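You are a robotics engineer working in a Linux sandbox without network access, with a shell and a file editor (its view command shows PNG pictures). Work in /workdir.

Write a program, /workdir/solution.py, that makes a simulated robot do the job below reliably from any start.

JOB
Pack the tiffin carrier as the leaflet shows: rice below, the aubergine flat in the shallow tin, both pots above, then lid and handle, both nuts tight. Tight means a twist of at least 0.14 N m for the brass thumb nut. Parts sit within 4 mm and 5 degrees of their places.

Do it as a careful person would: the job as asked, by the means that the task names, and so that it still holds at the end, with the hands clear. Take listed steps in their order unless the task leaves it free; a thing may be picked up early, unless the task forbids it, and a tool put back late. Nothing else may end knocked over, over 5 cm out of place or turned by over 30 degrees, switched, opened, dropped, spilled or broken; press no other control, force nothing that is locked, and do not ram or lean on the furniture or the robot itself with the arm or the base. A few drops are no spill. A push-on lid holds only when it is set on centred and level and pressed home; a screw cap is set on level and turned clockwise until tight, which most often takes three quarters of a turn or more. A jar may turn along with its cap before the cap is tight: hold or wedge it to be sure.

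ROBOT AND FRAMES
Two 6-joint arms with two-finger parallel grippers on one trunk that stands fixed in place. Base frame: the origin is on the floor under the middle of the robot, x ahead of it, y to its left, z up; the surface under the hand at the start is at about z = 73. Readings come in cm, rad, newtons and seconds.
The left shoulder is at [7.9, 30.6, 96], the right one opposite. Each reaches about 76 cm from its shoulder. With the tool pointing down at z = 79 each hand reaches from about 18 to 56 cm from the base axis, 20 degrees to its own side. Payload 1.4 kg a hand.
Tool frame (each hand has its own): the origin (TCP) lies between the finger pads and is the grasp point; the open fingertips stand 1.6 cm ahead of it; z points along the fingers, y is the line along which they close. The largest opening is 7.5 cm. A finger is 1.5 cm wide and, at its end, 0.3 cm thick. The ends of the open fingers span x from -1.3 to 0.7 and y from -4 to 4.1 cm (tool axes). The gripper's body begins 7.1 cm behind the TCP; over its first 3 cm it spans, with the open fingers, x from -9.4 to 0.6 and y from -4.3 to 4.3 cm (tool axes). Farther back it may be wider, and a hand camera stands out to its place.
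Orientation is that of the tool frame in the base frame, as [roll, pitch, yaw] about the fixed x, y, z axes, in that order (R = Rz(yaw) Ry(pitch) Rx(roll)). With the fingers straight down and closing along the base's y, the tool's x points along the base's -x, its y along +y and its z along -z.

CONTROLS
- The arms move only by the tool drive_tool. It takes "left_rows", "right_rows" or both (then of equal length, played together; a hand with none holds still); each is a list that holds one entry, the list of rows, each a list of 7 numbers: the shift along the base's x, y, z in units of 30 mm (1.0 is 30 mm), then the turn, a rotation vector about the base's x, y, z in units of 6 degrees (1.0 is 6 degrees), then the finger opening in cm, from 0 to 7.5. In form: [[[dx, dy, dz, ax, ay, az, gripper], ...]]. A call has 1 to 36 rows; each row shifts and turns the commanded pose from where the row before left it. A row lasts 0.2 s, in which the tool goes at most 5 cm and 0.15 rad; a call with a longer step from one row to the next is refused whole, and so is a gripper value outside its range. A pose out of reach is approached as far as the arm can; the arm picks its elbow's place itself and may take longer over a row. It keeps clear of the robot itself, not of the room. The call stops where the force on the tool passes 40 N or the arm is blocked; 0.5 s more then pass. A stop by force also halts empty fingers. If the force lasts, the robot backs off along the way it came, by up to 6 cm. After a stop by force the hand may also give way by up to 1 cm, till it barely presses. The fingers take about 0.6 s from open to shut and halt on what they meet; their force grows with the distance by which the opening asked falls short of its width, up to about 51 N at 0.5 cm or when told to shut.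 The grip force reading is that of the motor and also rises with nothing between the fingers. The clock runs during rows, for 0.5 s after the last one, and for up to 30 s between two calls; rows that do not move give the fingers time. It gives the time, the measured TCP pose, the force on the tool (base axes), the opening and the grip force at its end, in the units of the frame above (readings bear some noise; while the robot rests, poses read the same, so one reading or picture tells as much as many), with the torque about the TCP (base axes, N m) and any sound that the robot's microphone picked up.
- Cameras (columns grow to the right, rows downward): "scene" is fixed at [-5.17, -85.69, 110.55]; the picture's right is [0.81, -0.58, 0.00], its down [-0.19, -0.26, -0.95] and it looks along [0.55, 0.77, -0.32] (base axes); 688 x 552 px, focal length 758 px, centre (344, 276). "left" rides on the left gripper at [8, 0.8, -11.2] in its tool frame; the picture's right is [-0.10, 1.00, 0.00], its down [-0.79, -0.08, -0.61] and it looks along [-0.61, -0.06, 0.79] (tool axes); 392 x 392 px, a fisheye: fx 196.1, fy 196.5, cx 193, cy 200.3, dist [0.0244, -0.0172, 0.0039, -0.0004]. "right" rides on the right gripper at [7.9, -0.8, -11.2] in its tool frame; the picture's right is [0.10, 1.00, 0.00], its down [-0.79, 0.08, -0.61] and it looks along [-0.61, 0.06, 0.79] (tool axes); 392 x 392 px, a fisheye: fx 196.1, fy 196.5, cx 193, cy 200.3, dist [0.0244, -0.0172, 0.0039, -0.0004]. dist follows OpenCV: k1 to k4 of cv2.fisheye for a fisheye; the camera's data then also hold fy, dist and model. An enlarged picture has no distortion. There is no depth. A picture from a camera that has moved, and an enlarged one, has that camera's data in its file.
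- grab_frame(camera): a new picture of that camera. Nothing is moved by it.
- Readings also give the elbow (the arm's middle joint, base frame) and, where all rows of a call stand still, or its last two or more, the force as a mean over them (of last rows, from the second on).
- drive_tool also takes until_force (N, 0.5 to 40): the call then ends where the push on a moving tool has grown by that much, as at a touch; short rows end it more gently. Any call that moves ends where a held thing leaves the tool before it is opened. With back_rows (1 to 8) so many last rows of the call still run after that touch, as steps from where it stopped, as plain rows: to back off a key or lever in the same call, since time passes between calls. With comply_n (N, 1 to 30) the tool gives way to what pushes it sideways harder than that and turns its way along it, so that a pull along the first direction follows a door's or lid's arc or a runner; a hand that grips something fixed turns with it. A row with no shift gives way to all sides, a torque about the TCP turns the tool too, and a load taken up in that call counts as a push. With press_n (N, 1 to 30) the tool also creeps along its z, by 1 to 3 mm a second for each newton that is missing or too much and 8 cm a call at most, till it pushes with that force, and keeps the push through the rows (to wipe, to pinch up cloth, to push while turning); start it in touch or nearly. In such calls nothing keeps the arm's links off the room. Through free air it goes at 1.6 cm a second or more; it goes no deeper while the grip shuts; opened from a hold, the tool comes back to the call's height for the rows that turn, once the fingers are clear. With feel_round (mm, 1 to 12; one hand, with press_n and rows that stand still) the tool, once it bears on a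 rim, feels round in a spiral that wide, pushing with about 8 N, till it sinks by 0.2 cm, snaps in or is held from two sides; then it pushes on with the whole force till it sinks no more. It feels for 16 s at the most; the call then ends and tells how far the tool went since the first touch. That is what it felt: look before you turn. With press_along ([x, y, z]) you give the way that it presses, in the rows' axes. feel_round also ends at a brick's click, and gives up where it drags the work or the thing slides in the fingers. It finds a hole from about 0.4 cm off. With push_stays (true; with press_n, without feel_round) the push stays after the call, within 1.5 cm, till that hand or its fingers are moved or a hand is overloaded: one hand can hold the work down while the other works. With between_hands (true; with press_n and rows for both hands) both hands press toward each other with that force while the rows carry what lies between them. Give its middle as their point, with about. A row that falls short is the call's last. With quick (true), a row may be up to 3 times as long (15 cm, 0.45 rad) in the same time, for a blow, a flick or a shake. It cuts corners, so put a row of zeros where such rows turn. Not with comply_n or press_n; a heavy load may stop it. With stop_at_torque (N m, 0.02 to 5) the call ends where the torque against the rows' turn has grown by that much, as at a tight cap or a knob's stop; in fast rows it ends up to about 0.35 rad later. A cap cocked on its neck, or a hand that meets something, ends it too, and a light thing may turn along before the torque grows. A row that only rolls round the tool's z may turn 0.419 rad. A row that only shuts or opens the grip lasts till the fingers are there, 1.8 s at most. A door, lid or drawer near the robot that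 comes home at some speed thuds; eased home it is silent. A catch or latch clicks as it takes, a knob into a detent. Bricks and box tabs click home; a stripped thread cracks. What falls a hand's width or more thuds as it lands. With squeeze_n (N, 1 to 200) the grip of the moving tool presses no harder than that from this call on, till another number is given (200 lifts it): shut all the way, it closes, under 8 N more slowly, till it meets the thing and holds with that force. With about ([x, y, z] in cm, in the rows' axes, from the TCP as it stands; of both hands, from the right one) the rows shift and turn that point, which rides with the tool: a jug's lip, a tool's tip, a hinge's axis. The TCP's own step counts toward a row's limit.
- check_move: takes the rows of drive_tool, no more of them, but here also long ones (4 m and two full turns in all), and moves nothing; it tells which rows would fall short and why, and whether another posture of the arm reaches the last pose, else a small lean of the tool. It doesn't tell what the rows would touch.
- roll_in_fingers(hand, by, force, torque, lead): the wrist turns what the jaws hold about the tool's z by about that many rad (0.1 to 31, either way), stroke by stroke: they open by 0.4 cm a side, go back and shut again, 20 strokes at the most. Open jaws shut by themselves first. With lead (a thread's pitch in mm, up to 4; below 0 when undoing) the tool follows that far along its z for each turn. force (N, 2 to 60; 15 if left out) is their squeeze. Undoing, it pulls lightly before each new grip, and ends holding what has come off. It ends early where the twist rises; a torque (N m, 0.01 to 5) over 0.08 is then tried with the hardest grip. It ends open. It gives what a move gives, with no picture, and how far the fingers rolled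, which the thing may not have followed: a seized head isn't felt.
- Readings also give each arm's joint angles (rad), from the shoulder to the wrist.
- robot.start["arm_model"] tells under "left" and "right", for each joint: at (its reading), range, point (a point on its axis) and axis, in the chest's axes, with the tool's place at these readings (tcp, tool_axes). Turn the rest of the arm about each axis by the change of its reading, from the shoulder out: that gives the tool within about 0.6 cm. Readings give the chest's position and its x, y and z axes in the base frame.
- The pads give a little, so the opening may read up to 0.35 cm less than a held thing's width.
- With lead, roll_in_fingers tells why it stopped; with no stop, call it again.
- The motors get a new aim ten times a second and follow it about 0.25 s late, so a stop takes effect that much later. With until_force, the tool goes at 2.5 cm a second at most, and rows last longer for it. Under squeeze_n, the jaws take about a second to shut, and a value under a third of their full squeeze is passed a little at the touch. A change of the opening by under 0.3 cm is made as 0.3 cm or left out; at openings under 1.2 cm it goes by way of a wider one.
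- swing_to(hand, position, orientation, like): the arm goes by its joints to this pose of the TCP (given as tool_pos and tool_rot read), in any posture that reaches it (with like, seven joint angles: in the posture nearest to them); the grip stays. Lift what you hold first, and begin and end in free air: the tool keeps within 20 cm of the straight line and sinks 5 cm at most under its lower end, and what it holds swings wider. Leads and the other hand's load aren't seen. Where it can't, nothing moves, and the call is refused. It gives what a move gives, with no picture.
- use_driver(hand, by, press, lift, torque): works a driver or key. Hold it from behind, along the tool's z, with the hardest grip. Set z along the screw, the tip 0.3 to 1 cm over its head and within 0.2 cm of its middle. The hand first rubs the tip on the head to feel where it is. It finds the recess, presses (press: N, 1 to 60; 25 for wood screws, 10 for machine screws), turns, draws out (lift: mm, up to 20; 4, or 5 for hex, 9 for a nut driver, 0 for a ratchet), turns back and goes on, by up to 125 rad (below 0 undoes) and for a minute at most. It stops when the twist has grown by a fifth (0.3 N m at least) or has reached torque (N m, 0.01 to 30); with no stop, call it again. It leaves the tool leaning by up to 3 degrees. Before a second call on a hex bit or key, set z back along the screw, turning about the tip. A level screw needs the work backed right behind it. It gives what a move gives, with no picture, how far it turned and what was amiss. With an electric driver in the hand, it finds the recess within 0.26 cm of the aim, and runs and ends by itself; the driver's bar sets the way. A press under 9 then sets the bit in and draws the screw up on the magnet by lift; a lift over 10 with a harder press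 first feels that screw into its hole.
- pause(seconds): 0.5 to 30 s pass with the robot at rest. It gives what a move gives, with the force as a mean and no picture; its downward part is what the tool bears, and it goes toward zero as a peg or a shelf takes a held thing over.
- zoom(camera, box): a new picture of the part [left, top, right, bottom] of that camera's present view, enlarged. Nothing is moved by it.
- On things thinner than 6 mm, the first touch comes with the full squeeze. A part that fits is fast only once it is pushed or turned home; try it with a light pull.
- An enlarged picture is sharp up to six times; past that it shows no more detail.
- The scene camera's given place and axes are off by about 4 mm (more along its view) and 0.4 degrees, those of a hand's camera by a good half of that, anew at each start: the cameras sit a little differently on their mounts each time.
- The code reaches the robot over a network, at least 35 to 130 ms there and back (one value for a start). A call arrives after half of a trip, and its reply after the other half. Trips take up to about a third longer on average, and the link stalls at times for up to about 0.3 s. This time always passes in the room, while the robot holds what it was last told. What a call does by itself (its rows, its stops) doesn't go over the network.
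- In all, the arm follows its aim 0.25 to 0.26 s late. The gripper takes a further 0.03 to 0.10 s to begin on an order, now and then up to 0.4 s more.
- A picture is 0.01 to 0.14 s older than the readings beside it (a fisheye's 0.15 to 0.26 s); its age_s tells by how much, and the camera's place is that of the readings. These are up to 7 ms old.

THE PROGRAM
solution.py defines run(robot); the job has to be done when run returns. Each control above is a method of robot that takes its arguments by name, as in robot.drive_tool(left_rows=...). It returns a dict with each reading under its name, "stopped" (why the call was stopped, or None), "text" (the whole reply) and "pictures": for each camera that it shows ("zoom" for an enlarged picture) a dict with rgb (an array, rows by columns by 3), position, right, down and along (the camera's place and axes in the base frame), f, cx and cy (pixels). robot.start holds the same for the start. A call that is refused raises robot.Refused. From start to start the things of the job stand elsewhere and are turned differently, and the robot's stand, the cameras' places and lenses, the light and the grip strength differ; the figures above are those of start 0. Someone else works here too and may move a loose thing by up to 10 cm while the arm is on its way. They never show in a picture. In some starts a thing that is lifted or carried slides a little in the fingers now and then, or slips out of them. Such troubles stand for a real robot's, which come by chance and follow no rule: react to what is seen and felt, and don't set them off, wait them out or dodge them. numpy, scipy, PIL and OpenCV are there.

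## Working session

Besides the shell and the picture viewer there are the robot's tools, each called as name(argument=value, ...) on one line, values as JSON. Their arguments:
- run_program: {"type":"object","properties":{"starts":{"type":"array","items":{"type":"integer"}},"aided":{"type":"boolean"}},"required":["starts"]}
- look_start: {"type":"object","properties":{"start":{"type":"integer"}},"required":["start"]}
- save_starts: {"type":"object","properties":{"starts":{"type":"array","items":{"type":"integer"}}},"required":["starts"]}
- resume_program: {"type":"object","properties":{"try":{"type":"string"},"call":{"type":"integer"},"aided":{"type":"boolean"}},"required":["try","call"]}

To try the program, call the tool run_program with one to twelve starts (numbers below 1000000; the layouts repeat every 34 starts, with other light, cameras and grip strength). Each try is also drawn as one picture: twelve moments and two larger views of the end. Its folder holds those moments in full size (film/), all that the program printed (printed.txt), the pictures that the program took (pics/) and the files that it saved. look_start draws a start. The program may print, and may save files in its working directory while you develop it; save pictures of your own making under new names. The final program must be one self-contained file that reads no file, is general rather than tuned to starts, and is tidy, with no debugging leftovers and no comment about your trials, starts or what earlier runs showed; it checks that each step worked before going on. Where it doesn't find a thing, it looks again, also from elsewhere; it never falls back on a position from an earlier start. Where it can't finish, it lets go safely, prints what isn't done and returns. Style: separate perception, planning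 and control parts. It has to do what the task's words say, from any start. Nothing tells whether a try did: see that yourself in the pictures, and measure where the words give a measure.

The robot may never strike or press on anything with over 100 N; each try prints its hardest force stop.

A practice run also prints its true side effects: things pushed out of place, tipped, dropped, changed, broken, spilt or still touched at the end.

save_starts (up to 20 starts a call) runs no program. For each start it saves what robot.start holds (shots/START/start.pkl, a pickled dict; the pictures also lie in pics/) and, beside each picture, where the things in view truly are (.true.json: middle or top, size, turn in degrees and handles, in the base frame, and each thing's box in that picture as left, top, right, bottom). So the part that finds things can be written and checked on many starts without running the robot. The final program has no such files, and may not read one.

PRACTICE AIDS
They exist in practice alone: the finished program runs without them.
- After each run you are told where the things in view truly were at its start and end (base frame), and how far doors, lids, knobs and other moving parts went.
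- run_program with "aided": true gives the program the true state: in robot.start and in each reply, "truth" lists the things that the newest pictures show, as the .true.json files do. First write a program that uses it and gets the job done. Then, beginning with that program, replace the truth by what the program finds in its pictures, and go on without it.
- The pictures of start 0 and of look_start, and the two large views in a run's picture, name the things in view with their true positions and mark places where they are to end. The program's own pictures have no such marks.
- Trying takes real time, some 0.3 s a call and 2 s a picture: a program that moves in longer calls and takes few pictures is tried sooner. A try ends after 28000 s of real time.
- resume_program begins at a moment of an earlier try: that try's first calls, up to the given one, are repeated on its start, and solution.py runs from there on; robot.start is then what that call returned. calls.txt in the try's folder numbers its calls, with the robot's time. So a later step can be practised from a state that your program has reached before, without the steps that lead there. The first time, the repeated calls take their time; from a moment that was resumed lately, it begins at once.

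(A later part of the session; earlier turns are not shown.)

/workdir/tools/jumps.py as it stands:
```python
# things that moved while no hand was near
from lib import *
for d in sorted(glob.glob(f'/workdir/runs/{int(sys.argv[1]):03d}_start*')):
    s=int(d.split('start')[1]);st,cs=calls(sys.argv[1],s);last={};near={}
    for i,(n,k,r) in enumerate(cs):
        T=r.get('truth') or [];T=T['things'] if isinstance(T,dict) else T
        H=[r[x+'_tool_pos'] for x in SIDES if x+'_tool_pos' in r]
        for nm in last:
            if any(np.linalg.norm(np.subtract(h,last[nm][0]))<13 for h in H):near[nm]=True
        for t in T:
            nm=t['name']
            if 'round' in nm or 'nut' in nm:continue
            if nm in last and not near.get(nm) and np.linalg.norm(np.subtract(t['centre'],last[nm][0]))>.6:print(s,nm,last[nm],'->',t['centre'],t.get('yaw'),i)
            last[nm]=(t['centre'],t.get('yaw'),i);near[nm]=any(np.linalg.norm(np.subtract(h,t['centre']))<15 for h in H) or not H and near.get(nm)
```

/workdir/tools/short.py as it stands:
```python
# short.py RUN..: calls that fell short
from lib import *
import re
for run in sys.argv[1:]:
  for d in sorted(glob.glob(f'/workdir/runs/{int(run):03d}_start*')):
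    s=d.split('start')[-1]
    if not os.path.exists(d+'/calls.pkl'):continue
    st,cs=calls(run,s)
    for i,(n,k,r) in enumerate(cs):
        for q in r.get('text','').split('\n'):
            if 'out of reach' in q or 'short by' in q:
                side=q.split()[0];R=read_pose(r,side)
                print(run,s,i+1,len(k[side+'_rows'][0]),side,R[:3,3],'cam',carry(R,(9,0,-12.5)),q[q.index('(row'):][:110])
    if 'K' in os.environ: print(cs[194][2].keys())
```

run_program(starts=[34,35,37,40,42,48,49,51,52,56,62,64], aided=true)

```text
start 34: the program ran to its end; ended at 1168 s after 850 calls; force stops 0; side effects: none; picture: runs/015_start34/film.png
truly, at the start (base frame, cm): tiffin frame middle [46.3, -7.0, 82.8], turned -90.0 degrees; rice tin middle [51.8, 13.5, 76.6], turned -90.0 degrees; shallow tin middle [34.8, 11.5, 75.7], turned -90.0 degrees; deep tin middle [51.8, -27.0, 76.6], turned -90.0 degrees; golden aubergine round middle [37.3, 30.4, 75.6], turned 106.0 degrees; golden aubergine round middle [23.9, 7.7, 75.0], turned -149.0 degrees; golden aubergine round middle [45.9, 27.2, 75.6], turned 110.0 degrees; dal pot middle [50.5, -45.2, 75.9], turned -111.0 degrees; chutney pot middle [36.7, -47.8, 75.4], turned -48.0 degrees; tiffin lid middle [35.2, -33.3, 75.5], turned 0.0 degrees; handle bar middle [24.6, -8.5, 76.7], turned 87.0 degrees; brass thumb nut middle [24.7, -23.7, 75.0], turned 75.0 degrees; brass thumb nut middle [25.4, -35.5, 75.0], turned 18.0 degrees; green styling board middle [41.3, -7.0, 73.6], turned -90.0 degrees; long platter middle [37.8, 27.2, 74.5], turned -90.0 degrees
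truly, at the end (base frame, cm): tiffin frame middle [36.7, -8.9, 82.8], turned -62.0 degrees; rice tin middle [36.7, -8.7, 77.1], turned -62.0 degrees; shallow tin middle [36.7, -8.9, 81.0], turned -62.0 degrees; deep tin middle [36.8, -8.9, 84.9], turned -62.0 degrees; golden aubergine round middle [36.5, -11.9, 80.7], turned 106.0 degrees; golden aubergine round middle [34.1, -7.1, 80.7], turned -150.0 degrees; golden aubergine round middle [39.5, -7.3, 80.7], turned -27.0 degrees; dal pot middle [35.5, -6.3, 84.6], turned -67.0 degrees; chutney pot middle [38.5, -11.5, 84.6], turned 24.0 degrees; tiffin lid middle [36.9, -8.8, 88.0], turned -31.0 degrees; handle bar middle [36.7, -8.8, 91.9], turned -63.0 degrees; brass thumb nut middle [33.2, -2.3, 90.7], turned 55.0 degrees; brass thumb nut middle [40.2, -15.4, 90.7], turned -161.0 degrees; long platter middle [37.8, 27.2, 74.5], turned -90.0 degrees; green styling board middle [41.3, -7.0, 73.6], turned -90.0 degrees
Trying again: the aubergine round is not to be seen in the fingers
The carrier is packed, and both nuts are tight.

start 35: the program ran to its end; ended at 1349 s after 1034 calls; force stops 0; side effects: none; picture: runs/015_start35/film.png
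truly, at the start (base frame, cm): tiffin frame middle [56.3, 8.0, 82.8], turned -90.0 degrees; rice tin middle [61.8, 28.5, 76.6], turned -90.0 degrees; shallow tin middle [37.3, 25.5, 75.7], turned 46.0 degrees; deep tin middle [61.8, -12.0, 76.6], turned -90.0 degrees; golden aubergine round middle [34.8, 45.5, 75.5], turned -146.0 degrees; golden aubergine round middle [47.5, 44.8, 75.6], turned -90.0 degrees; golden aubergine round middle [55.9, 42.2, 75.6], turned 110.0 degrees; dal pot middle [65.0, -34.8, 74.7], turned 7.0 degrees; chutney pot middle [47.9, -25.4, 75.9], turned -164.0 degrees; tiffin lid middle [44.3, -9.5, 75.5], turned -90.0 degrees; handle bar middle [38.2, 6.0, 76.7], turned -123.0 degrees; brass thumb nut middle [36.8, -24.8, 75.0], turned -16.0 degrees; brass thumb nut middle [54.4, -24.6, 75.0], turned -178.0 degrees; green styling board middle [51.3, 8.0, 73.6], turned -90.0 degrees; long platter middle [47.8, 42.2, 74.5], turned -90.0 degrees
truly, at the end (base frame, cm): tiffin frame middle [39.8, 5.6, 82.8], turned -122.0 degrees; rice tin middle [39.9, 5.6, 77.1], turned -108.0 degrees; shallow tin middle [39.9, 5.7, 81.0], turned -122.0 degrees; deep tin middle [39.9, 5.5, 84.9], turned -122.0 degrees; tiffin lid middle [40.0, 5.5, 88.0], turned -65.0 degrees; handle bar middle [39.9, 5.5, 91.9], turned 58.0 degrees; brass thumb nut middle [35.9, -0.6, 90.7], turned 85.0 degrees; brass thumb nut middle [43.8, 11.9, 90.7], turned -131.0 degrees; long platter middle [47.8, 42.2, 74.5], turned -90.0 degrees; green styling board middle [51.3, 8.0, 73.6], turned -90.0 degrees
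Trying again: stopped in row 12 (left hand): the held thing left the tool; the commanded pose is now the measured one
Trying again: the handle is not where it was
Trying again: the handle has moved
The carrier is packed, and both nuts are tight.

start 37: the program ran to its end; ended at 539 s after 412 calls; force stops 0; side effects: none; picture: runs/015_start37/film.png
truly, at the start (base frame, cm): tiffin frame middle [50.1, 10.1, 82.8], turned -180.0 degrees; rice tin middle [56.8, 33.5, 76.6], turned -90.0 degrees; shallow tin middle [39.8, 31.5, 75.7], turned -90.0 degrees; deep tin middle [56.8, -7.0, 76.6], turned -90.0 degrees; golden aubergine round middle [30.2, 51.2, 75.5], turned -176.0 degrees; golden aubergine round middle [42.8, 47.1, 75.6], turned 10.0 degrees; golden aubergine round middle [50.9, 47.2, 75.6], turned 110.0 degrees; dal pot middle [64.5, -24.5, 75.9], turned -120.0 degrees; chutney pot middle [34.0, -27.2, 75.6], turned -8.0 degrees; tiffin lid middle [39.3, -4.5, 75.5], turned -90.0 degrees; handle bar middle [35.8, 13.0, 76.7], turned -90.0 degrees; brass thumb nut middle [38.4, -19.2, 75.0], turned 93.0 degrees; brass thumb nut middle [42.1, -13.9, 75.0], turned -70.0 degrees; green styling board middle [46.3, 13.0, 73.6], turned -90.0 degrees; long platter middle [42.8, 47.2, 74.5], turned -90.0 degrees
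truly, at the end (base frame, cm): tiffin frame middle [34.2, -6.5, 82.8], turned 150.0 degrees; rice tin middle [34.2, -6.4, 77.1], turned 151.0 degrees; shallow tin middle [34.3, -6.5, 81.0], turned 151.0 degrees; deep tin middle [56.8, -7.0, 76.6], turned -90.0 degrees; golden aubergine round middle [37.9, -6.5, 80.7], turned -12.0 degrees; golden aubergine round middle [32.9, -3.5, 80.7], turned -65.0 degrees; golden aubergine round middle [33.5, -7.7, 82.0], turned -37.0 degrees; dal pot middle [64.5, -24.5, 75.9], turned -120.0 degrees; chutney pot middle [34.0, -27.2, 75.6], turned -8.0 degrees; tiffin lid middle [44.0, -33.7, 74.3], turned -135.0 degrees; handle bar middle [35.8, 13.0, 76.7], turned -90.0 degrees; brass thumb nut middle [38.4, -19.2, 75.0], turned 93.0 degrees; brass thumb nut middle [28.9, 6.0, 75.0], turned -55.0 degrees; green styling board middle [46.3, 13.0, 73.6], turned -90.0 degrees; long platter middle [42.8, 47.2, 74.5], turned -90.0 degrees
Trying again: the aubergine round does not sit right
Trying again: no grip suits the aubergine round
Trying again: no grip suits the aubergine round
Trying again: no grip suits the aubergine round
Trying again: no grip suits the aubergine round
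Trying again: no grip suits the aubergine round
Trying again: no grip suits the aubergine round
Trying again: no grip suits the aubergine round
Gave up (no grip suits the aubergine round). Not done: aubergine round, deep tin, dal pot, chutney pot, lid, handle, nut, nut.

start 40: the program ran to its end; ended at 2144 s after 1949 calls; force stops 0; side effects: tf bar on the floor; picture: runs/015_start40/film.png
truly, at the start (base frame, cm): tiffin frame middle [56.3, 2.2, 82.8], turned -90.0 degrees; rice tin middle [61.7, 22.7, 76.6], turned -90.0 degrees; shallow tin middle [43.4, 20.1, 75.7], turned 176.0 degrees; deep tin middle [61.8, -17.8, 76.6], turned -90.0 degrees; golden aubergine round middle [38.2, 34.3, 75.6], turned -64.0 degrees; golden aubergine round middle [47.2, 41.9, 74.8], turned -130.0 degrees; golden aubergine round middle [55.7, 36.4, 75.6], turned 110.0 degrees; dal pot middle [65.0, -39.3, 75.3], turned -92.0 degrees; chutney pot middle [36.1, -28.5, 75.9], turned 145.0 degrees; tiffin lid middle [44.3, -15.3, 75.5], turned -90.0 degrees; handle bar middle [33.7, -2.0, 76.7], turned 99.0 degrees; brass thumb nut middle [35.2, -20.5, 75.0], turned 77.0 degrees; brass thumb nut middle [43.4, -35.9, 75.0], turned -75.0 degrees; green styling board middle [51.3, 2.2, 73.6], turned -90.0 degrees; long platter middle [47.7, 36.4, 74.5], turned -90.0 degrees
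truly, at the end (base frame, cm): tiffin frame middle [39.4, 5.4, 82.8], turned -82.0 degrees; rice tin middle [39.3, 5.5, 77.1], turned -82.0 degrees; shallow tin middle [39.3, 5.4, 81.0], turned 98.0 degrees; deep tin middle [61.8, -17.8, 76.6], turned -90.0 degrees; golden aubergine round middle [36.8, 6.0, 80.7], turned 136.0 degrees; golden aubergine round middle [49.3, 43.1, 75.5], turned 169.0 degrees; golden aubergine round middle [55.7, 36.4, 75.6], turned 110.0 degrees; dal pot middle [65.0, -39.3, 75.3], turned -92.0 degrees; chutney pot middle [36.1, -28.5, 75.9], turned 145.0 degrees; tiffin lid middle [44.3, -15.3, 75.5], turned -90.0 degrees; brass thumb nut middle [35.2, -20.7, 75.0], turned 70.0 degrees; brass thumb nut middle [43.4, -35.9, 75.0], turned -75.0 degrees; long platter middle [47.7, 36.4, 74.5], turned -90.0 degrees; green styling board middle [51.3, 2.2, 73.6], turned -90.0 degrees
Trying again: the handle is not where it was
Trying again: not found: handle
Trying again: not found: handle
Trying again: not found: handle
Trying again: not found: handle
Trying again: not found: handle
Trying again: not found: handle
Trying again: not found: handle
Trying again: not found: handle
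Trying again: the fingers missed the aubergine round
Trying again: the aubergine round is not where it was
Trying again: the arm fell short
Trying again: no grip suits the aubergine round
Trying again: no grip suits the aubergine round
Trying again: no grip suits the aubergine round
Trying again: no grip suits the aubergine round
Trying again: no grip suits the aubergine round
Gave up (no grip suits the aubergine round). Not done: aubergine round, aubergine round, aubergine round, deep tin, dal pot, chutney pot, lid, handle, nut, nut.

start 42: the program ran to its end; ended at 359 s after 306 calls; force stops 0; side effects: none; picture: runs/015_start42/film.png
truly, at the start (base frame, cm): tiffin frame middle [46.3, 8.0, 82.8], turned -90.0 degrees; rice tin middle [51.8, 28.5, 76.6], turned -90.0 degrees; shallow tin middle [34.8, 26.5, 75.7], turned -90.0 degrees; deep tin middle [51.8, -12.0, 76.6], turned -90.0 degrees; golden aubergine round middle [25.7, 42.1, 75.6], turned -54.0 degrees; golden aubergine round middle [37.8, 42.1, 75.6], turned 10.0 degrees; golden aubergine round middle [57.9, 10.7, 75.0], turned -170.0 degrees; dal pot middle [53.5, -31.8, 75.7], turned -85.0 degrees; chutney pot middle [35.9, -23.9, 75.9], turned -46.0 degrees; tiffin lid middle [32.1, -10.0, 75.5], turned 5.0 degrees; handle bar middle [25.3, 15.9, 76.7], turned -87.0 degrees; brass thumb nut middle [39.2, -33.3, 74.3], turned 11.0 degrees; brass thumb nut middle [27.8, -29.4, 75.0], turned -40.0 degrees; long platter middle [37.8, 42.2, 74.5], turned -90.0 degrees; green styling board middle [41.3, 8.0, 73.6], turned -90.0 degrees; red towel middle [57.1, 57.8, 75.5], its own corners [[66.4, 50.6, 73.1], [55.7, 59.8, 73.1], [52.1, 51.2, 73.1], [65.2, 62.2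, 73.1]], 21% lying open
truly, at the end (base frame, cm): tiffin frame middle [32.1, 8.3, 83.1], turned -151.0 degrees; rice tin middle [32.0, 8.3, 77.3], turned -150.0 degrees; shallow tin middle [32.1, 8.4, 81.2], turned 30.0 degrees; deep tin middle [51.8, -12.0, 76.6], turned -90.0 degrees; golden aubergine round middle [25.7, 42.1, 75.6], turned -54.0 degrees; golden aubergine round middle [30.5, 5.4, 81.0], turned -37.0 degrees; golden aubergine round middle [57.9, 10.7, 75.0], turned -170.0 degrees; dal pot middle [53.5, -31.8, 75.7], turned -85.0 degrees; chutney pot middle [35.9, -23.9, 75.9], turned -46.0 degrees; tiffin lid middle [32.1, -10.0, 75.5], turned 5.0 degrees; handle bar middle [25.3, 15.9, 76.7], turned -87.0 degrees; brass thumb nut middle [39.2, -33.3, 74.3], turned 11.0 degrees; long platter middle [37.8, 42.2, 74.5], turned -90.0 degrees; green styling board middle [41.3, 8.0, 73.6], turned -90.0 degrees
Trying again: the aubergine round is not where it was
Trying again: the aubergine round is not where it was
Trying again: the aubergine round is not where it was
Trying again: the aubergine round is not where it was
Trying again: the aubergine round is not where it was
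Trying again: the aubergine round is not where it was
Trying again: the aubergine round is not where it was
Trying again: the aubergine round is not where it was
Gave up (the aubergine round is not where it was). Not done: aubergine round, aubergine round, deep tin, dal pot, chutney pot, lid, handle, nut, nut.

start 48: the program ran to its end; ended at 243 s after 153 calls; force stops 0; side effects: none; picture: runs/015_start48/film.png
truly, at the start (base frame, cm): tiffin frame middle [41.1, 7.2, 82.8], turned -89.0 degrees; rice tin middle [46.3, 27.7, 76.6], turned -89.0 degrees; shallow tin middle [29.3, 25.5, 75.7], turned -89.0 degrees; deep tin middle [46.1, -9.4, 76.6], turned 180.0 degrees; golden aubergine round middle [30.5, 47.4, 74.7], turned -35.0 degrees; golden aubergine round middle [19.0, 32.6, 75.0], turned 0.0 degrees; golden aubergine round middle [48.1, 40.1, 75.0], turned -88.0 degrees; dal pot middle [45.5, -22.1, 75.9], turned -78.0 degrees; chutney pot middle [19.7, -29.8, 75.9], turned -174.0 degrees; tiffin lid middle [29.3, -10.5, 75.5], turned -89.0 degrees; handle bar middle [25.6, 6.9, 76.7], turned -89.0 degrees; brass thumb nut middle [38.2, -27.0, 75.0], turned -172.0 degrees; brass thumb nut middle [41.6, -32.9, 74.0], turned 113.0 degrees; green styling board middle [36.1, 7.1, 73.6], turned -89.0 degrees; long platter middle [32.1, 41.2, 74.5], turned -89.0 degrees; tiffin leaflet middle [70.3, 5.4, 86.3], turned -86.0 degrees
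truly, at the end (base frame, cm): tiffin frame middle [41.1, 7.2, 82.8], turned -89.0 degrees; rice tin middle [46.3, 27.7, 76.6], turned -89.0 degrees; shallow tin middle [29.3, 25.5, 75.7], turned -89.0 degrees; deep tin middle [46.1, -9.4, 76.6], turned 180.0 degrees; golden aubergine round middle [30.5, 47.4, 74.7], turned -35.0 degrees; golden aubergine round middle [19.0, 32.6, 75.0], turned 0.0 degrees; golden aubergine round middle [48.1, 40.1, 75.0], turned -88.0 degrees; dal pot middle [45.5, -22.1, 75.9], turned -78.0 degrees; chutney pot middle [19.7, -29.8, 75.9], turned -174.0 degrees; tiffin lid middle [29.3, -10.5, 75.5], turned -89.0 degrees; handle bar middle [25.6, 6.9, 76.7], turned -89.0 degrees; brass thumb nut middle [38.2, -27.0, 75.0], turned -172.0 degrees; brass thumb nut middle [41.6, -32.9, 74.0], turned 113.0 degrees; long platter middle [32.1, 41.2, 74.5], turned -89.0 degrees; green styling board middle [36.1, 7.1, 73.6], turned -89.0 degrees; red towel middle [52.1, 57.8, 75.5], its own corners [[61.4, 50.6, 73.1], [50.7, 59.8, 73.1], [47.1, 51.2, 73.1], [60.2, 62.2, 73.1]], 21% lying open
Gave up (not found: chutney pot). Not done: rice tin, shallow tin, aubergine round, aubergine round, aubergine round, deep tin, dal pot, chutney pot, lid, handle, nut, nut.

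start 49: the program ran to its end; ended at 1196 s after 836 calls; force stops 0; side effects: none; picture: runs/015_start49/film.png
truly, at the start (base frame, cm): tiffin frame middle [52.5, 16.1, 82.8], turned -90.0 degrees; rice tin middle [55.3, 35.7, 76.6], turned -90.0 degrees; shallow tin middle [33.9, 34.4, 75.7], turned 156.0 degrees; deep tin middle [56.7, -6.6, 76.6], turned 80.0 degrees; golden aubergine round middle [38.8, 54.8, 74.9], turned 58.0 degrees; golden aubergine round middle [47.1, 49.1, 75.6], turned 109.0 degrees; golden aubergine round middle [55.2, 49.8, 75.4], turned 23.0 degrees; dal pot middle [57.7, -29.9, 74.7], turned 15.0 degrees; chutney pot middle [41.9, -20.0, 75.9], turned -132.0 degrees; tiffin lid middle [37.7, -2.3, 75.5], turned -90.0 degrees; handle bar middle [37.9, 15.4, 76.7], turned 93.0 degrees; brass thumb nut middle [34.8, -25.1, 74.0], turned 76.0 degrees; brass thumb nut middle [32.7, -18.6, 75.0], turned 87.0 degrees; long platter middle [41.4, 49.4, 74.5], turned -90.0 degrees; dish cloth middle [2.9, -72.9, 91.1], its own corners [[18.2, -56.8, 91.1], [-12.0, -57.6, 91.1], [-11.8, -88.0, 91.1], [18.5, -87.2, 91.1]], 100% lying open; camera rig leaflet middle [41.7, -79.4, 121.3], turned -90.0 degrees
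truly, at the end (base frame, cm): tiffin frame middle [32.9, -4.1, 82.8], turned 147.0 degrees; rice tin middle [32.9, -4.1, 77.1], turned 147.0 degrees; shallow tin middle [32.9, -4.1, 81.0], turned 147.0 degrees; deep tin middle [33.0, -4.1, 84.9], turned 147.0 degrees; tiffin lid middle [33.0, -4.2, 88.0], turned -94.0 degrees; handle bar middle [32.7, -4.2, 91.9], turned 147.0 degrees; brass thumb nut middle [39.1, -8.2, 90.7], turned -171.0 degrees; brass thumb nut middle [26.8, 0.0, 90.7], turned 174.0 degrees; green styling board middle [44.8, 15.2, 73.6], turned -90.0 degrees; long platter middle [41.4, 49.4, 74.5], turned -90.0 degrees
Trying again: the shallow tin is not where it was
The carrier is packed, and both nuts are tight.

start 51: the program ran to its end; ended at 646 s after 478 calls; force stops 0; side effects: none; picture: runs/015_start51/film.png
truly, at the start (base frame, cm): tiffin frame middle [46.3, 3.0, 82.8], turned -90.0 degrees; rice tin middle [51.8, 23.5, 76.6], turned -90.0 degrees; shallow tin middle [32.9, 23.4, 75.7], turned 13.0 degrees; deep tin middle [51.8, -17.0, 76.6], turned -90.0 degrees; golden aubergine round middle [27.9, 40.2, 75.6], turned -135.0 degrees; golden aubergine round middle [36.1, 37.0, 75.6], turned -64.0 degrees; golden aubergine round middle [45.9, 37.2, 75.6], turned 110.0 degrees; dal pot middle [61.3, -31.2, 75.6], turned -151.0 degrees; chutney pot middle [39.2, -36.9, 75.6], turned -60.0 degrees; tiffin lid middle [28.7, -19.3, 75.5], turned -82.0 degrees; handle bar middle [32.7, 1.7, 76.7], turned 105.0 degrees; brass thumb nut middle [28.5, -29.5, 75.0], turned 109.0 degrees; brass thumb nut middle [47.1, -37.0, 74.1], turned 162.0 degrees; long platter middle [37.8, 37.2, 74.5], turned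 -90.0 degrees; green styling board middle [41.3, 3.0, 73.6], turned -90.0 degrees; red towel middle [57.1, 52.8, 75.5], its own corners [[66.4, 45.6, 73.1], [55.7, 54.8, 73.1], [52.1, 46.2, 73.1], [65.2, 57.2, 73.1]], 21% lying open
truly, at the end (base frame, cm): tiffin frame middle [29.4, -3.8, 82.8], turned -28.0 degrees; rice tin middle [29.4, -3.8, 77.1], turned 152.0 degrees; shallow tin middle [29.5, -3.9, 81.0], turned -28.0 degrees; deep tin middle [29.5, -3.9, 84.9], turned -28.0 degrees; golden aubergine round middle [32.6, -4.1, 80.7], turned -58.0 degrees; golden aubergine round middle [27.8, -1.0, 80.7], turned 162.0 degrees; golden aubergine round middle [28.0, -6.6, 80.7], turned -68.0 degrees; dal pot middle [61.3, -31.2, 75.6], turned -151.0 degrees; chutney pot middle [39.2, -36.9, 75.6], turned -60.0 degrees; tiffin lid middle [28.7, -19.3, 75.5], turned -82.0 degrees; handle bar middle [38.7, 31.4, 76.7], turned 179.0 degrees; brass thumb nut middle [28.5, -29.5, 75.0], turned 109.0 degrees; brass thumb nut middle [47.1, -37.0, 74.1], turned 162.0 degrees; long platter middle [37.8, 37.2, 74.5], turned -90.0 degrees; green styling board middle [41.3, 3.0, 73.6], turned -90.0 degrees
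Trying again: no grip suits the dal pot
Trying again: no grip suits the dal pot
Trying again: no grip suits the dal pot
Trying again: no grip suits the dal pot
Trying again: no grip suits the dal pot
Trying again: no grip suits the dal pot
Trying again: no grip suits the dal pot
Trying again: no grip suits the dal pot
Gave up (no grip suits the dal pot). Not done: dal pot, chutney pot, lid, handle, nut, nut.

start 52: the program ran to its end; ended at 1042 s after 762 calls; force stops 0; side effects: none; picture: runs/015_start52/film.png
truly, at the start (base frame, cm): tiffin frame middle [56.3, -7.0, 82.8], turned -90.0 degrees; rice tin middle [61.8, 13.5, 76.6], turned -90.0 degrees; shallow tin middle [44.8, 11.5, 75.7], turned -90.0 degrees; deep tin middle [61.8, -27.0, 76.6], turned -90.0 degrees; golden aubergine round middle [36.9, 33.9, 74.5], turned -46.0 degrees; golden aubergine round middle [44.2, 32.2, 75.1], turned 92.0 degrees; golden aubergine round middle [55.9, 27.2, 75.6], turned 110.0 degrees; dal pot middle [59.8, -47.1, 75.6], turned -175.0 degrees; chutney pot middle [51.8, -40.5, 75.9], turned -90.0 degrees; tiffin lid middle [42.9, -26.4, 75.5], turned 47.0 degrees; handle bar middle [41.7, -6.7, 76.7], turned -117.0 degrees; brass thumb nut middle [44.3, -42.6, 75.0], turned -50.0 degrees; brass thumb nut middle [38.5, -42.4, 75.0], turned 101.0 degrees; long platter middle [47.8, 27.2, 74.5], turned -90.0 degrees; green styling board middle [51.3, -7.0, 73.6], turned -90.0 degrees; red towel middle [67.1, 42.8, 75.5], its own corners [[76.4, 35.6, 73.1], [65.7, 44.8, 73.1], [62.1, 36.2, 73.1], [75.2, 47.2, 73.1]], 21% lying open
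truly, at the end (base frame, cm): tiffin frame middle [39.3, 11.1, 82.8], turned -120.0 degrees; rice tin middle [39.3, 11.1, 77.1], turned -120.0 degrees; shallow tin middle [39.3, 11.0, 81.0], turned -120.0 degrees; deep tin middle [39.5, 11.0, 84.9], turned -120.0 degrees; golden aubergine round middle [36.8, 9.3, 80.7], turned 64.0 degrees; tiffin lid middle [39.5, 10.9, 88.0], turned 46.0 degrees; handle bar middle [39.4, 11.2, 91.9], turned -119.0 degrees; brass thumb nut middle [35.6, 4.7, 90.7], turned -21.0 degrees; brass thumb nut middle [38.5, -42.4, 75.0], turned 101.0 degrees; long platter middle [47.8, 27.2, 74.5], turned -90.0 degrees; green styling board middle [51.3, -7.0, 73.6], turned -90.0 degrees
Trying again: the chutney pot has moved
Trying again: the nut is not where it was
Trying again: no grip suits the nut
Trying again: no grip suits the nut
Trying again: no grip suits the nut
Trying again: no grip suits the nut
Trying again: no grip suits the nut
Trying again: no grip suits the nut
Trying again: no grip suits the nut
Trying again: no grip suits the nut
Gave up (no grip suits the nut). Not done: nut.

start 56: the program ran to its end; ended at 398 s after 306 calls; force stops 0; side effects: none; picture: runs/015_start56/film.png
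truly, at the start (base frame, cm): tiffin frame middle [47.4, -6.3, 82.8], turned -80.0 degrees; rice tin middle [46.8, 13.5, 76.6], turned -90.0 degrees; shallow tin middle [29.8, 11.5, 75.7], turned -90.0 degrees; deep tin middle [46.8, -27.0, 76.6], turned -90.0 degrees; golden aubergine round middle [19.1, 8.0, 75.0], turned -112.0 degrees; golden aubergine round middle [18.7, 17.7, 75.0], turned -63.0 degrees; golden aubergine round middle [40.8, 27.2, 75.6], turned 110.0 degrees; dal pot middle [50.9, -40.4, 75.9], turned 175.0 degrees; chutney pot middle [39.0, -44.2, 75.9], turned -76.0 degrees; tiffin lid middle [31.4, -26.4, 75.5], turned -104.0 degrees; handle bar middle [24.5, -5.6, 76.7], turned 19.0 degrees; brass thumb nut middle [31.0, -41.0, 75.0], turned -64.0 degrees; brass thumb nut middle [19.8, -36.3, 75.0], turned 119.0 degrees; green styling board middle [36.3, -7.0, 73.6], turned -90.0 degrees; long platter middle [32.8, 27.2, 74.5], turned -90.0 degrees; tiffin leaflet middle [67.5, -12.3, 86.3], turned -89.0 degrees
truly, at the end (base frame, cm): tiffin frame middle [31.8, -6.3, 82.8], turned -29.0 degrees; rice tin middle [31.8, -6.3, 77.1], turned 151.0 degrees; shallow tin middle [31.8, -6.2, 81.0], turned -29.0 degrees; deep tin middle [46.8, -27.0, 76.6], turned -90.0 degrees; golden aubergine round middle [19.1, 8.0, 75.0], turned -112.0 degrees; golden aubergine round middle [18.7, 17.7, 75.0], turned -63.0 degrees; golden aubergine round middle [35.1, -6.2, 80.7], turned 34.0 degrees; dal pot middle [50.9, -40.4, 75.9], turned 175.0 degrees; chutney pot middle [39.0, -44.2, 75.9], turned -76.0 degrees; tiffin lid middle [31.4, -26.4, 75.5], turned -104.0 degrees; handle bar middle [26.9, -52.0, 75.5], turned 30.0 degrees; brass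 thumb nut middle [31.0, -41.0, 75.0], turned -64.0 degrees; brass thumb nut middle [19.8, -36.3, 75.0], turned 119.0 degrees; long platter middle [32.8, 27.2, 74.5], turned -90.0 degrees; green styling board middle [36.3, -7.0, 73.6], turned -90.0 degrees; red towel middle [52.1, 42.8, 75.5], its own corners [[61.4, 35.6, 73.1], [50.7, 44.8, 73.1], [47.1, 36.2, 73.1], [60.1, 47.3, 73.1]], 21% lying open
Trying again: the aubergine round is not where it was
Trying again: the aubergine round is not where it was
Trying again: the aubergine round is not where it was
Trying again: the arm fell short
Trying again: the arm fell short
Trying again: the arm fell short
Trying again: the arm fell short
Trying again: the arm fell short
Gave up (the arm fell short). Not done: aubergine round, aubergine round, deep tin, dal pot, chutney pot, lid, handle, nut, nut.

start 62: the program ran to its end; ended at 762 s after 659 calls; force stops 15, the hardest at 69 N; side effects: tf nut1 is still touched; tf lid is still touched; tf bar is still touched; picture: runs/015_start62/film.png
truly, at the start (base frame, cm): tiffin frame middle [40.9, 8.7, 82.8], turned -89.0 degrees; rice tin middle [46.1, 29.3, 76.6], turned -89.0 degrees; shallow tin middle [29.2, 27.1, 75.7], turned -89.0 degrees; deep tin middle [46.6, -11.2, 76.6], turned -89.0 degrees; golden aubergine round middle [20.7, 45.6, 75.6], turned 47.0 degrees; golden aubergine round middle [32.0, 42.8, 75.6], turned 11.0 degrees; golden aubergine round middle [45.2, 41.8, 75.4], turned -82.0 degrees; dal pot middle [52.4, -31.8, 75.4], turned 153.0 degrees; chutney pot middle [34.4, -27.3, 75.9], turned 129.0 degrees; tiffin lid middle [30.3, -9.4, 75.5], turned -164.0 degrees; handle bar middle [19.4, 13.5, 76.7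], turned 98.0 degrees; brass thumb nut middle [19.2, -12.6, 75.0], turned -167.0 degrees; brass thumb nut middle [24.4, -27.0, 75.0], turned 94.0 degrees; green styling board middle [35.9, 8.7, 73.6], turned -89.0 degrees; long platter middle [32.0, 42.8, 74.5], turned -89.0 degrees
truly, at the end (base frame, cm): tiffin frame middle [30.3, -8.1, 83.8], turned -7.0 degrees; rice tin middle [29.8, -7.4, 78.1], turned -7.0 degrees; shallow tin middle [30.2, -7.8, 82.0], turned 173.0 degrees; deep tin middle [30.5, -8.5, 85.8], turned -7.0 degrees; tiffin lid middle [30.8, -9.0, 88.9], turned -51.0 degrees; handle bar middle [28.4, -13.2, 91.3], turned -45.0 degrees; brass thumb nut middle [23.8, -8.3, 92.8], turned -165.0 degrees; brass thumb nut middle [24.5, -27.0, 75.0], turned 94.0 degrees; green styling board middle [35.9, 8.6, 73.6], turned -89.0 degrees
p); the commanded pose is now the measured one
Trying again: stopped in row 4 (left hand): the force on the tool passed its limit at 62 N (the readings are from after the stop); the commanded pose is now the measured one
Trying again: stopped in row 5 (left hand): the force on the tool passed its limit at 58 N (the readings are from after the stop); the commanded pose is now the measured one
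Trying again: stopped in row 4 (left hand): the force on the tool passed its limit at 57 N (the readings are from after the stop); the commanded pose is now the measured one
Trying again: stopped in row 4 (left hand): the force on the tool passed its limit at 54 N (the readings are from after the stop); the commanded pose is now the measured one
Trying again: stopped in row 4 (left hand): the force on the tool passed its limit at 46 N (the readings are from after the stop); the commanded pose is now the measured one
Trying again: stopped in row 4 (left hand): the force on the tool passed its limit at 59 N (the readings are from after the stop); the commanded pose is now the measured one
Trying again: stopped in row 4 (left hand): the force on the tool passed its limit at 50 N (the readings are from after the stop); the commanded pose is now the measured one
Trying again: stopped in row 4 (left hand): the force on the tool passed its limit at 69 N (the readings are from after the stop); the commanded pose is now the measured one
Trying again: stopped in row 4 (left hand): the force on the tool passed its limit at 51 N (the readings are from after the stop); the commanded pose is now the measured one
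Trying again: stopped in row 4 (left hand): the force on the tool passed its limit at 51 N (the readings are from after the stop); the commanded pose is now the measured one
Trying again: stopped in row 4 (left hand): the force on the tool passed its limit at 50 N (the readings are from after the stop); the commanded pose is now the measured one
Trying again: stopped in row 5 (left hand): the force on the tool passed its limit at 53 N (the readings are from after the stop); the commanded pose is now the measured one
Trying again: stopped in row 5 (left hand): the force on the tool passed its limit at 53 N (the readings are from after the stop); the commanded pose is now the measured one
Gave up (stopped in row 4 (left hand): the force on the tool passed its limit at 46 N (the readings are from after the stop); the commanded pose is now the measured one). Not done: nut, nut.

start 64: the program ran to its end; ended at 455 s after 344 calls; force stops 0; side effects: none; picture: runs/015_start64/film.png
truly, at the start (base frame, cm): tiffin frame middle [41.1, 6.3, 82.8], turned -89.0 degrees; rice tin middle [46.4, 26.9, 76.6], turned -89.0 degrees; shallow tin middle [29.4, 24.7, 75.7], turned -89.0 degrees; deep tin middle [52.1, -22.3, 76.6], turned 2.0 degrees; golden aubergine round middle [18.2, 37.1, 75.3], turned -38.0 degrees; golden aubergine round middle [18.6, 28.5, 75.0], turned -116.0 degrees; golden aubergine round middle [48.6, 41.4, 75.0], turned -102.0 degrees; dal pot middle [45.3, -35.6, 74.7], turned -96.0 degrees; chutney pot middle [38.6, -27.8, 75.9], turned 0.0 degrees; tiffin lid middle [29.3, -11.3, 75.5], turned -89.0 degrees; handle bar middle [25.6, 6.1, 76.7], turned -89.0 degrees; brass thumb nut middle [27.8, -26.1, 75.0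], turned 108.0 degrees; brass thumb nut middle [24.8, -31.5, 75.0], turned 55.0 degrees; green styling board middle [36.1, 6.2, 73.6], turned -89.0 degrees; long platter middle [32.2, 40.4, 74.5], turned -89.0 degrees; tiffin leaflet middle [70.7, 12.6, 86.3], turned -94.0 degrees
truly, at the end (base frame, cm): tiffin frame middle [31.8, -10.8, 82.8], turned -29.0 degrees; rice tin middle [31.7, -10.7, 77.1], turned 152.0 degrees; shallow tin middle [31.9, -10.9, 81.0], turned -28.0 degrees; deep tin middle [52.1, -22.3, 76.6], turned 2.0 degrees; golden aubergine round middle [18.2, 37.1, 75.3], turned -38.0 degrees; golden aubergine round middle [18.6, 28.5, 75.0], turned -116.0 degrees; golden aubergine round middle [28.7, -10.9, 80.7], turned -133.0 degrees; dal pot middle [45.3, -35.6, 74.7], turned -96.0 degrees; chutney pot middle [38.6, -27.8, 75.9], turned 0.0 degrees; tiffin lid middle [33.2, -40.4, 74.3], turned 165.0 degrees; handle bar middle [25.6, 6.1, 76.7], turned -89.0 degrees; brass thumb nut middle [27.8, -26.1, 75.0], turned 108.0 degrees; brass thumb nut middle [24.8, -31.5, 75.0], turned 55.0 degrees; green styling board middle [36.1, 6.2, 73.6], turned -89.0 degrees; long platter middle [32.2, 40.4, 74.5], turned -89.0 degrees
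Trying again: the aubergine round has moved
Trying again: no grip suits the aubergine round
Trying again: no grip suits the aubergine round
Trying again: no grip suits the aubergine round
Trying again: no grip suits the aubergine round
Trying again: no grip suits the aubergine round
Trying again: no grip suits the aubergine round
Trying again: no grip suits the aubergine round
Gave up (no grip suits the aubergine round). Not done: aubergine round, aubergine round, deep tin, dal pot, chutney pot, lid, handle, nut, nut.
```

```bash
cd /workdir && cd tools && python3 jumps.py 15; python3 short.py 15 | cut -c1-200 | awk '{k=$1" "$2; c[k]++; if(c[k]<4)print}'
```

```text
40 handle bar ([25.8, 3.4, 5.1], -121.0, 110) -> [26.3, 4.6, 4.5] -105.0 111
40 handle bar ([26.3, 4.6, 4.5], -105.0, 111) -> [27.4, 6.4, 1.0] -89.0 112
62 rice tin ([33.9, 6.7, 77.1], -121.0, 601) -> [34.5, 7.1, 77.1] -115.0 602
62 rice tin ([34.5, 7.1, 77.1], -114.0, 605) -> [34.2, 8.6, 77.1] -104.0 606
62 rice tin ([34.2, 8.6, 77.1], -104.0, 610) -> [32.3, 8.1, 77.1] -92.0 611
15 56 252 27 left [18.4  17.16 82.48] cam [16.65 18.07 97.76] (row 23: the arm would meet the robot's body; short by 0.3 cm and 0.017 rad)
15 56 294 19 left [18.67 17.02 80.5 ] cam [16.69 18.23 95.73] (row 1: the arm would meet the robot's body; short by 0.9 cm and 0.0 rad)
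15 56 300 16 left [18.22 17.18 87.46] cam [ 14.85  19.74 102.27] (row 11: the arm would meet the robot's body; short by 2.1 cm and 0.0 rad)
```

```bash
cd /workdir && grep -n "STEP\|SETBACK" runs/015_start62/log.txt | cut -c1-110 | head -24; tail -1 runs/015_start*/log.txt | grep END | tr '\n' ' '
```

```text
68:[c62 p42 t74 w159 u16] STEP pack ['rice']
70:[c62 p42 t74 w168 u23] STEP move_frame []
146:[c129 p73 t156 w307 u30] STEP pack ['shallow']
195:[c179 p95 t212 w490 u35] STEP pack ['round']
240:[c225 p114 t263 w601 u38] STEP pack ['round']
285:[c266 p133 t309 w693 u42] STEP pack ['round']
330:[c310 p152 t359 w797 u46] STEP pack ['deep']
381:[c361 p175 t413 w910 u51] STEP pack ['dal']
426:[c410 p194 t471 w1017 u56] STEP pack ['chutney']
471:[c456 p213 t524 w1117 u60] STEP pack ['lid']
514:[c505 p230 t580 w1211 u65] STEP pack ['bar']
531:[c520 p234 t601 w1237 u66] SETBACK stopped in row 7 (left hand): the held thing left the tool; the command
532:[c520 p234 t601 w1237 u66] STEP g []
581:[c574 p255 t664 w1364 u72] STEP pack ['nut']
623:[c607 p273 t717 w1516 u77] SETBACK the arm fell short
624:[c607 p273 t717 w1516 u77] STEP g []
632:[c612 p277 t721 w1539 u79] SETBACK stopped in row 8 (left hand): the force on the tool passed its limit at
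633:[c612 p277 t721 w1539 u79] STEP g []
641:[c617 p281 t727 w1575 u81] SETBACK stopped in row 18 (left hand): the force on the tool passed its limit a
642:[c617 p281 t727 w1575 u81] STEP g []
651:[c623 p286 t731 w1600 u83] SETBACK stopped in row 4 (left hand): the force on the tool passed its limit at
652:[c623 p286 t731 w1600 u83] STEP g []
658:[c626 p288 t734 w1616 u83] SETBACK stopped in row 5 (left hand): the force on the tool passed its limit at
659:[c626 p288 t734 w1616 u83] STEP g []tail: option used in invalid context -- 1
```

```bash
cd /workdir && P=1 W=170 tools/lg 15 62 505 612 | cut -c1-520
```

```text
[c505 p230] obs lid rel [.06 .04 12.69] ax[-. -.1] y-60.4 TRUE [.04 -.03 12.45] t0 y-44.0 F[34.0, 6.7, 82.8] -121.0 0
[c505 p230] DONE lid
[c505 p230] STEP pack ['bar']
[c505 p230] PICK handle left [19.7 13.8 78.8] hd-82 ln0 room0.80; open3.5; went left [19.7 13.8 83.3] hd-82 ln0 room0.65 off [.31 .01]; s(0.5) .29/0.8; p230 fram 55 lid 62s12 ; p231 boar 96 fram 67s17 bar 71 
[c509 p232] confirm bar [19.6 13.6 76.4] t1 err[.2 .1 -.3] T0; s(0.5) .97/2.2 .17/0.1; p232 ~bar 75v81p88 ; p233 boar 93 fram 64s16 bar 73 
[c512 p234] confirm bar [19.6 13.6 76.4] t1 err[.2 .1 -.3] T0; s(0.15) .32/0.5 .15/0.4 .10/0.6; s(0.08) .14/0.6 .13/0.7 .04/0.6; grip left .0 -> 1.46 26.4
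[c519 p234] INSERT handle left [34.2 6.9 94.] hd60 ln0 room0.50
[c520 p234] STOPPED drive_tool stopped in row 7 (left hand): the held thing left the tool; the commanded pose is now the measured one
[c520 p234] SETBACK stopped in row 7 (left hand): the held thing left the tool; the commanded pose is now the measured one
[c520 p234] STEP g []; went left [22. 16. 99.5] hd-60 ln15 room0.33 off [.42 .01]; p234 bar 75 ; p235 boar 92 fram 64 
[c526 p236] discover left bar [20.9 12.9 76.6] t0 err[.3 .2 -.1] T0 | missing []
[c526 p236] PICK handle left [20.9 13. 78.8] hd-84 ln-11 room0.82; open3.4; went left [20.9 13. 83.3] hd-84 ln-11 room0.64 off [.27 .02]; s(0.5) .27/1.1; p236 ?bar 79s15v100p100 ; p237 boar 61 fram 65s23 bar 79 
[c530 p238] confirm bar [20.9 12.9 76.6] t0 err[.3 .2 -.1] T0; s(0.5) .83/1.3 .20/0.8; p238 bar 73 ; p239 boar 68 fram 65 bar 75 
[c533 p240] confirm bar [20.9 12.8 76.6] t0 err[.3 .1 -.1] T0; s(0.15) .30/0.9 .10/0.6; s(0.08) .14/0.6 .08/1.2; grip left .0 -> 1.46 27.9
[c538 p240] INSERT handle left [34.2 6.9 94.] hd61 ln-11 room0.33; went left [34.2 6.9 97.2] hd61 ln-11 room0.21 off [.74 .01]; p240 bar 67 ; p241 boar 87 bar 48 fram 94 plat 98 ; p242 fram 95 bar 68 
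[c543 p243] obs bar rel [.37 .56 18.87] ax[-5.1 -.9] y0.3 TRUE [.58 .52 18.81] t4 y1.0 F[34.0, 6.7, 82.8] -121.0 0; s(0.3) .78/5.2 .12/0.8; s(0.15) .24/0.8 .21/0.3 .13/1.0; p243 fram 51 bar 44s11 ; p244 boar 89 bar 54 fram 88 plat 97 ; p245 fram 92 bar 68 
[c549 p246] obs bar rel [-.07 .19 18.45] ax[-.6 1.2] y0.2 TRUE [.09 .15 18.3] t2 y0.0 F[34.0, 6.7, 82.8] -121.0 0; s(0.08) .43/1.3 .16/1.7 .32/0.7 .16/0.6 .05/0.7; p246 fram 50 bar! 42v93p100 ; p247 boar 89 bar 53 fram 86 plat 97 ; p248 fram 89 bar 67 
[c556 p249] obs bar rel [-.07 -.03 17.65] ax[.1 .7] y-.0 TRUE [.08 -.06 17.6] t2 y0.0 F[34.0, 6.7, 82.8] -121.0 0; s(0.05) .10/0.7 .09/0.5 .08/0.4 .06/0.2 .05/0.3; p249 fram 52 bar 44 ; p250 boar 87 bar 61 fram 85 plat 97 ; p251 fram 80 bar 72 
[c565 p252] obs bar rel [-.17 .1 16.17] ax[2.9 1.2] y-.5 TRUE [. .06 16.1] t5 y0.0 F[34.0, 6.7, 82.8] -121.0 0; s(0.1) .31/3.1 .17/0.8 .13/0.5 .08/0.4
[c569 p252] release bar rel [-. .09 15.34] ax[.5 -.2] y0.0 ; open3.5; p252 fram 61 bar! 36v92p100 ; p253 boar 87 bar 58 fram 67 plat 97 ; p254 fram 79 bar 64 
[c574 p255] obs bar rel [-.16 .14 15.18] ax[-.9 -.1] y0.2 TRUE [.03 .15 15.2] t0 y0.0 F[34.0, 6.7, 82.8] -121.0 0
[c574 p255] DONE handle
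[c574 p255] STEP pack ['nut']
[c574 p255] PICK nut left [19.9 -12.5 76.3] hd30 ln-22 room0.58; open4.5; went left [19.9 -12.5 80.8] hd30 ln-22 room0.58 off [.44 .01]; s(0.5) .35/0.7; p255 fram 54 bar 43s15 ; p256 boar 98 fram 60 nut! 50v100p28 
[c578 p257] discover left nut [19.6 -12.6 74.9] t0 err[.4 . -.1] T0 | missing []; p257 ?nut 84v100p86 
[c579 p258] confirm nut [19.6 -12.6 74.9] t0 err[.4 . -.1] T0; s(0.5) 1.52/0.6 .14/0.7; p258 nut 86 ; p259 boar 96 fram 51 nut! 56v100p49 
[c582 p260] discover left nut [19.5 -12.6 74.9] t0 err[.3 . -.1] T0 | missing []; p260 ?nut 80v100p84 
[c583 p261] confirm nut [19.6 -12.5 74.9] t0 err[.4 .1 -.1] T0; s(0.15) .29/0.6 .11/0.8; s(0.08) .00/0.8; grip left .0 -> 2.48 18.6
[c587 p261] INSERT nut left [38.1 13.7 92.7] hd91 ln-22 room0.33; went left [38.1 13.7 94.8] hd91 ln-22 room0.33 off [.56 .01]; p261 nut 85 ; p262 boar 96 bar 55 fram 90 nut 57 ; p263 fram 65 bar 85 nut 82 
[c591 p264] obs nut rel [7.28 -.06 19.12] ax[. .5] y-.4 TRUE [7.37 -.23 19.16] t1 y14.0 F[34.0, 6.7, 82.8] -121.0 0; s(0.3) .53/0.6 .04/0.4; s(0.15) .15/0.4 .14/0.4; p264 fram 48 bar 44s23 nut 63 ; p265 boar 97 bar 57 fram 91 nut 64 ; p266 fram 85 bar 89 nut 87 
[c596 p267] obs nut rel [7.36 -. 18.07] ax[. .6] y-.3 TRUE [7.31 -.14 18.07] t1 y15.0 F[34.0, 6.7, 82.8] -121.0 0; s(0.08) .19/0.6 .24/0.2 .07/0.3; p267 fram 53 bar 47s12 nut 66 ; p268 boar 95 bar 58 fram 91 nut 66 ; p269 fram 63 bar 91 nut 85 
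[c601 p270] obs nut rel [7.48 .05 17.66] ax[.1 .] y-.0 TRUE [7.52 -.11 17.67] t0 y15.0 F[34.0, 6.7, 82.8] -121.0 0; s(0.1) .13/0.2 .04/0.4; ['st touch: [-.22, .87, -.21]']; p270 fram 53 bar 50s12 nut 67 ; p271 boar 93 bar! 19s13v83p57 fram! 82s66v42p100 nut 61 ; p272 fram! 21v7p100 bar! 34s12v14p65 nut 79 
[c606 p273] obs nut rel [8.14 .68 16.11] ax[2.4 4.2] y0.7 TRUE [7.34 .68 16.27] t0 y10.0 F[34.6, 7.2, 82.8] -114.0 0
[c607 p273] SETBACK the arm fell short
[c607 p273] STEP g []; p273 fram! 20s10v38p100 bar! 22s15v97p100 nut 56 
[c608 p274] discover right | missing ['frame']; p275 boar 92 bar! 16s23v82p67 fram! 11v43p100 nut 63 ; p276 fram! 10s14v17p100 bar! 26s19v14p100 nut 80 
[c611 p277] obs nut rel [9.06 2.99 16.29] ax[-1.9 -1.8] y0.0 TRUE [7.15 2. 16.27] t0 y-1.0 F[34.3, 8.7, 82.8] -104.0 0
[c611 p277] SET DOWN nut [24.73 15.16 74.11]
[c612 p277] STOPPED drive_tool stopped in row 8 (left hand): the force on the tool passed its limit at 62 N (the readings are from after the stop); the commanded pose is 
[c612 p277] SETBACK stopped in row 8 (left hand): the force on the tool passed its limit at 62 N (the readings are from after the stop); the commanded pose is now the mea
[c612 p277] STEP g []; p277 fram! 9v36p100 bar! 15v97p100 nut 42 
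```

```bash
cd /workdir && a=$(grep -n "left the tool" runs/015_start35/log.txt | head -1 | sed -E 's/.*\[c([0-9]+).*/\1/'); P=1 W=170 tools/lg 15 35 $((a-15)) $((a+50)) | cut -c1-420
```

```text
[c63 p43] discover left shallow [38. 26.1 75.6] t0 err[.7 .6 -.1] T0 | missing []
[c63 p43] STEP pack ['rice']
[c63 p43] SITE (array([39.98, 5.66]), -120) ['handle']
[c63 p43] STEP clear_away []
[c63 p43] PICK handle left [38.7 6.2 78.7] hd-124 ln-0 room0.67; open3.5; went right [29. -22. 99.5] hd68 ln55 room0.59 off [.22 .02]; p43 ?shal 80s19v100p86 ; went left [38.7 6.2 83.2] hd-124 ln-0 room0.68 off [.23 .02]; s(0.5) .13/1.3; p44 boar 64 fram 61 bar 68 deep 60s12 lid 80 plat 57 shal 63 rice 64 chut 73 ; p45 boar 61s12 fram 74 bar 76s20 shal 81 deep 75 lid 76 chut 72 
[c69 p46] confirm bar [38.8 6.4 76.8] t2 err[.6 .4 .1] T0; s(0.5) .97/1.5 .15/0.8; p46 ~bar 79v100p89 ; p47 boar 65 fram 77 bar 80 shal 84 deep 64 lid 65 chut 76 
[c72 p48] confirm bar [38.8 6.4 76.7] t2 err[.6 .4 .] T0; s(0.15) .12/0.9; s(0.08) .35/0.8 .06/0.8; grip left .0 -> 1.46 27.9
[c76 p48] SET DOWN handle [42.36 36.28 74.09]
[c77 p48] STOPPED drive_tool stopped in row 12 (left hand): the held thing left the tool; the commanded pose is now the measured one
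[c77 p48] SETBACK stopped in row 12 (left hand): the held thing left the tool; the commanded pose is now the measured one
[c77 p48] STEP g []; went left [34. 22. 99.5] hd-30 ln32 room0.75 off [.24 .01]; p48 bar 83 ; p49 boar 84 plat 76 fram 70 shal 71 rice 62 deep 58 lid 72 ; p50 ?bar! 36v85p100 
[c84 p51] discover left | missing ['bar']; went left [34. 22. 99.5] hd-30 ln15 room0.45 off [.3 .02]; p51 ?bar! 22s13v61p100 ; p52 boar 84 plat 84 fram 73 shal 71 rice 59 deep 57 lid 69 ; p53 ?bar 44v78p94 
[c88 p54] discover left | missing ['bar']; went left [46. 10. 99.5] hd-30 ln32 room0.77 off [.42 .03]; p54 ?bar! 15s11v92p80 ; p55 boar 89 fram 72 rice 55 deep 61 lid 85 ; p56 ?bar! 18s29v100p100 ; p57 ?bar! 30s27v91p100 ; p58 ?bar! 20v100p92 
[c94 p59] discover left | missing ['bar']; went left [46. 34. 99.5] hd0 ln32 room0.81 off [.15 .02]; p59 ?bar! 20v86p100 ; p60 boar 72 plat 49s12 fram 76 shal 78 rice 56 deep 62 lid 76 roun 64 ; p61 ?bar! 25v92p55 ; p62 ?bar! 32v97p100 ; p63 ?bar! 23v95p50 ; p64 ?bar! 25v100p97 
[c101 p65] discover left | missing ['bar']; went left [29. 31. 99.5] hd-67 ln55 room0.15 off [.28 .01]; p65 ?bar! 31v98p100 ; went right [34. -10. 99.5] hd60 ln15 room0.42 off [.42 .02]; p66 boar 75 shal 57s9 fram 69 rice 64 deep 76 lid 65 ; p67 boar 93 fram 66s10 deep 69 lid 88s12 plat 83 shal 55 rice 58 chut 69 ; p68 ?bar! 19s21v83p88 ; p69 ?bar 51v81p88 ; p70 ?bar! 34s10v95p99 
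[c109 p71] discover right | missing ['bar']; went right [29. -22. 99.5] hd68 ln55 room0.60 off [.58 .03]; p71 ?bar! 24v100p100 ; went left [52. 22. 99.5] hd-30 ln32 room0.70 off [.71 .03]; p72 boar 80 fram 63 deep 62 lid 85s10 plat 62 shal 50 rice 71 chut 75 ; p73 boar 91 fram 73 rice 50 deep 66 lid 80 ; p74 ?bar! 14s14v95p80 ; p75 ?bar! 37v100p100 ; p76 ?bar! 21v100p100 ; p77 ?bar! 14v100p86 
[c118 p78] discover left | missing ['bar']; went left [34. 46. 99.5] hd30 ln15 room0.45 off [.3 .01]; p78 ?bar! 26s27v90p100 ; p79 boar 82 plat 94 fram 77 shal 71 rice 60 roun 94 ; p80 ?bar! 27s29v93p100 ; p81 ?bar! 21v100p100 
[c123 p82] discover left | missing ['bar']; went left [29. 31. 99.5] hd-67 ln55 room0.14 off [.2 .03]; p82 ?bar! 40v100p100 ; went right [52. -10. 99.5] hd30 ln32 room0.58 off [.69 .03]; p83 boar 76 shal 58s15 fram 67 rice 67 deep 75 lid 67 ; p84 boar 87 fram 70s19 deep 68 lid 93 plat 80 shal 61s9 rice 61 
```

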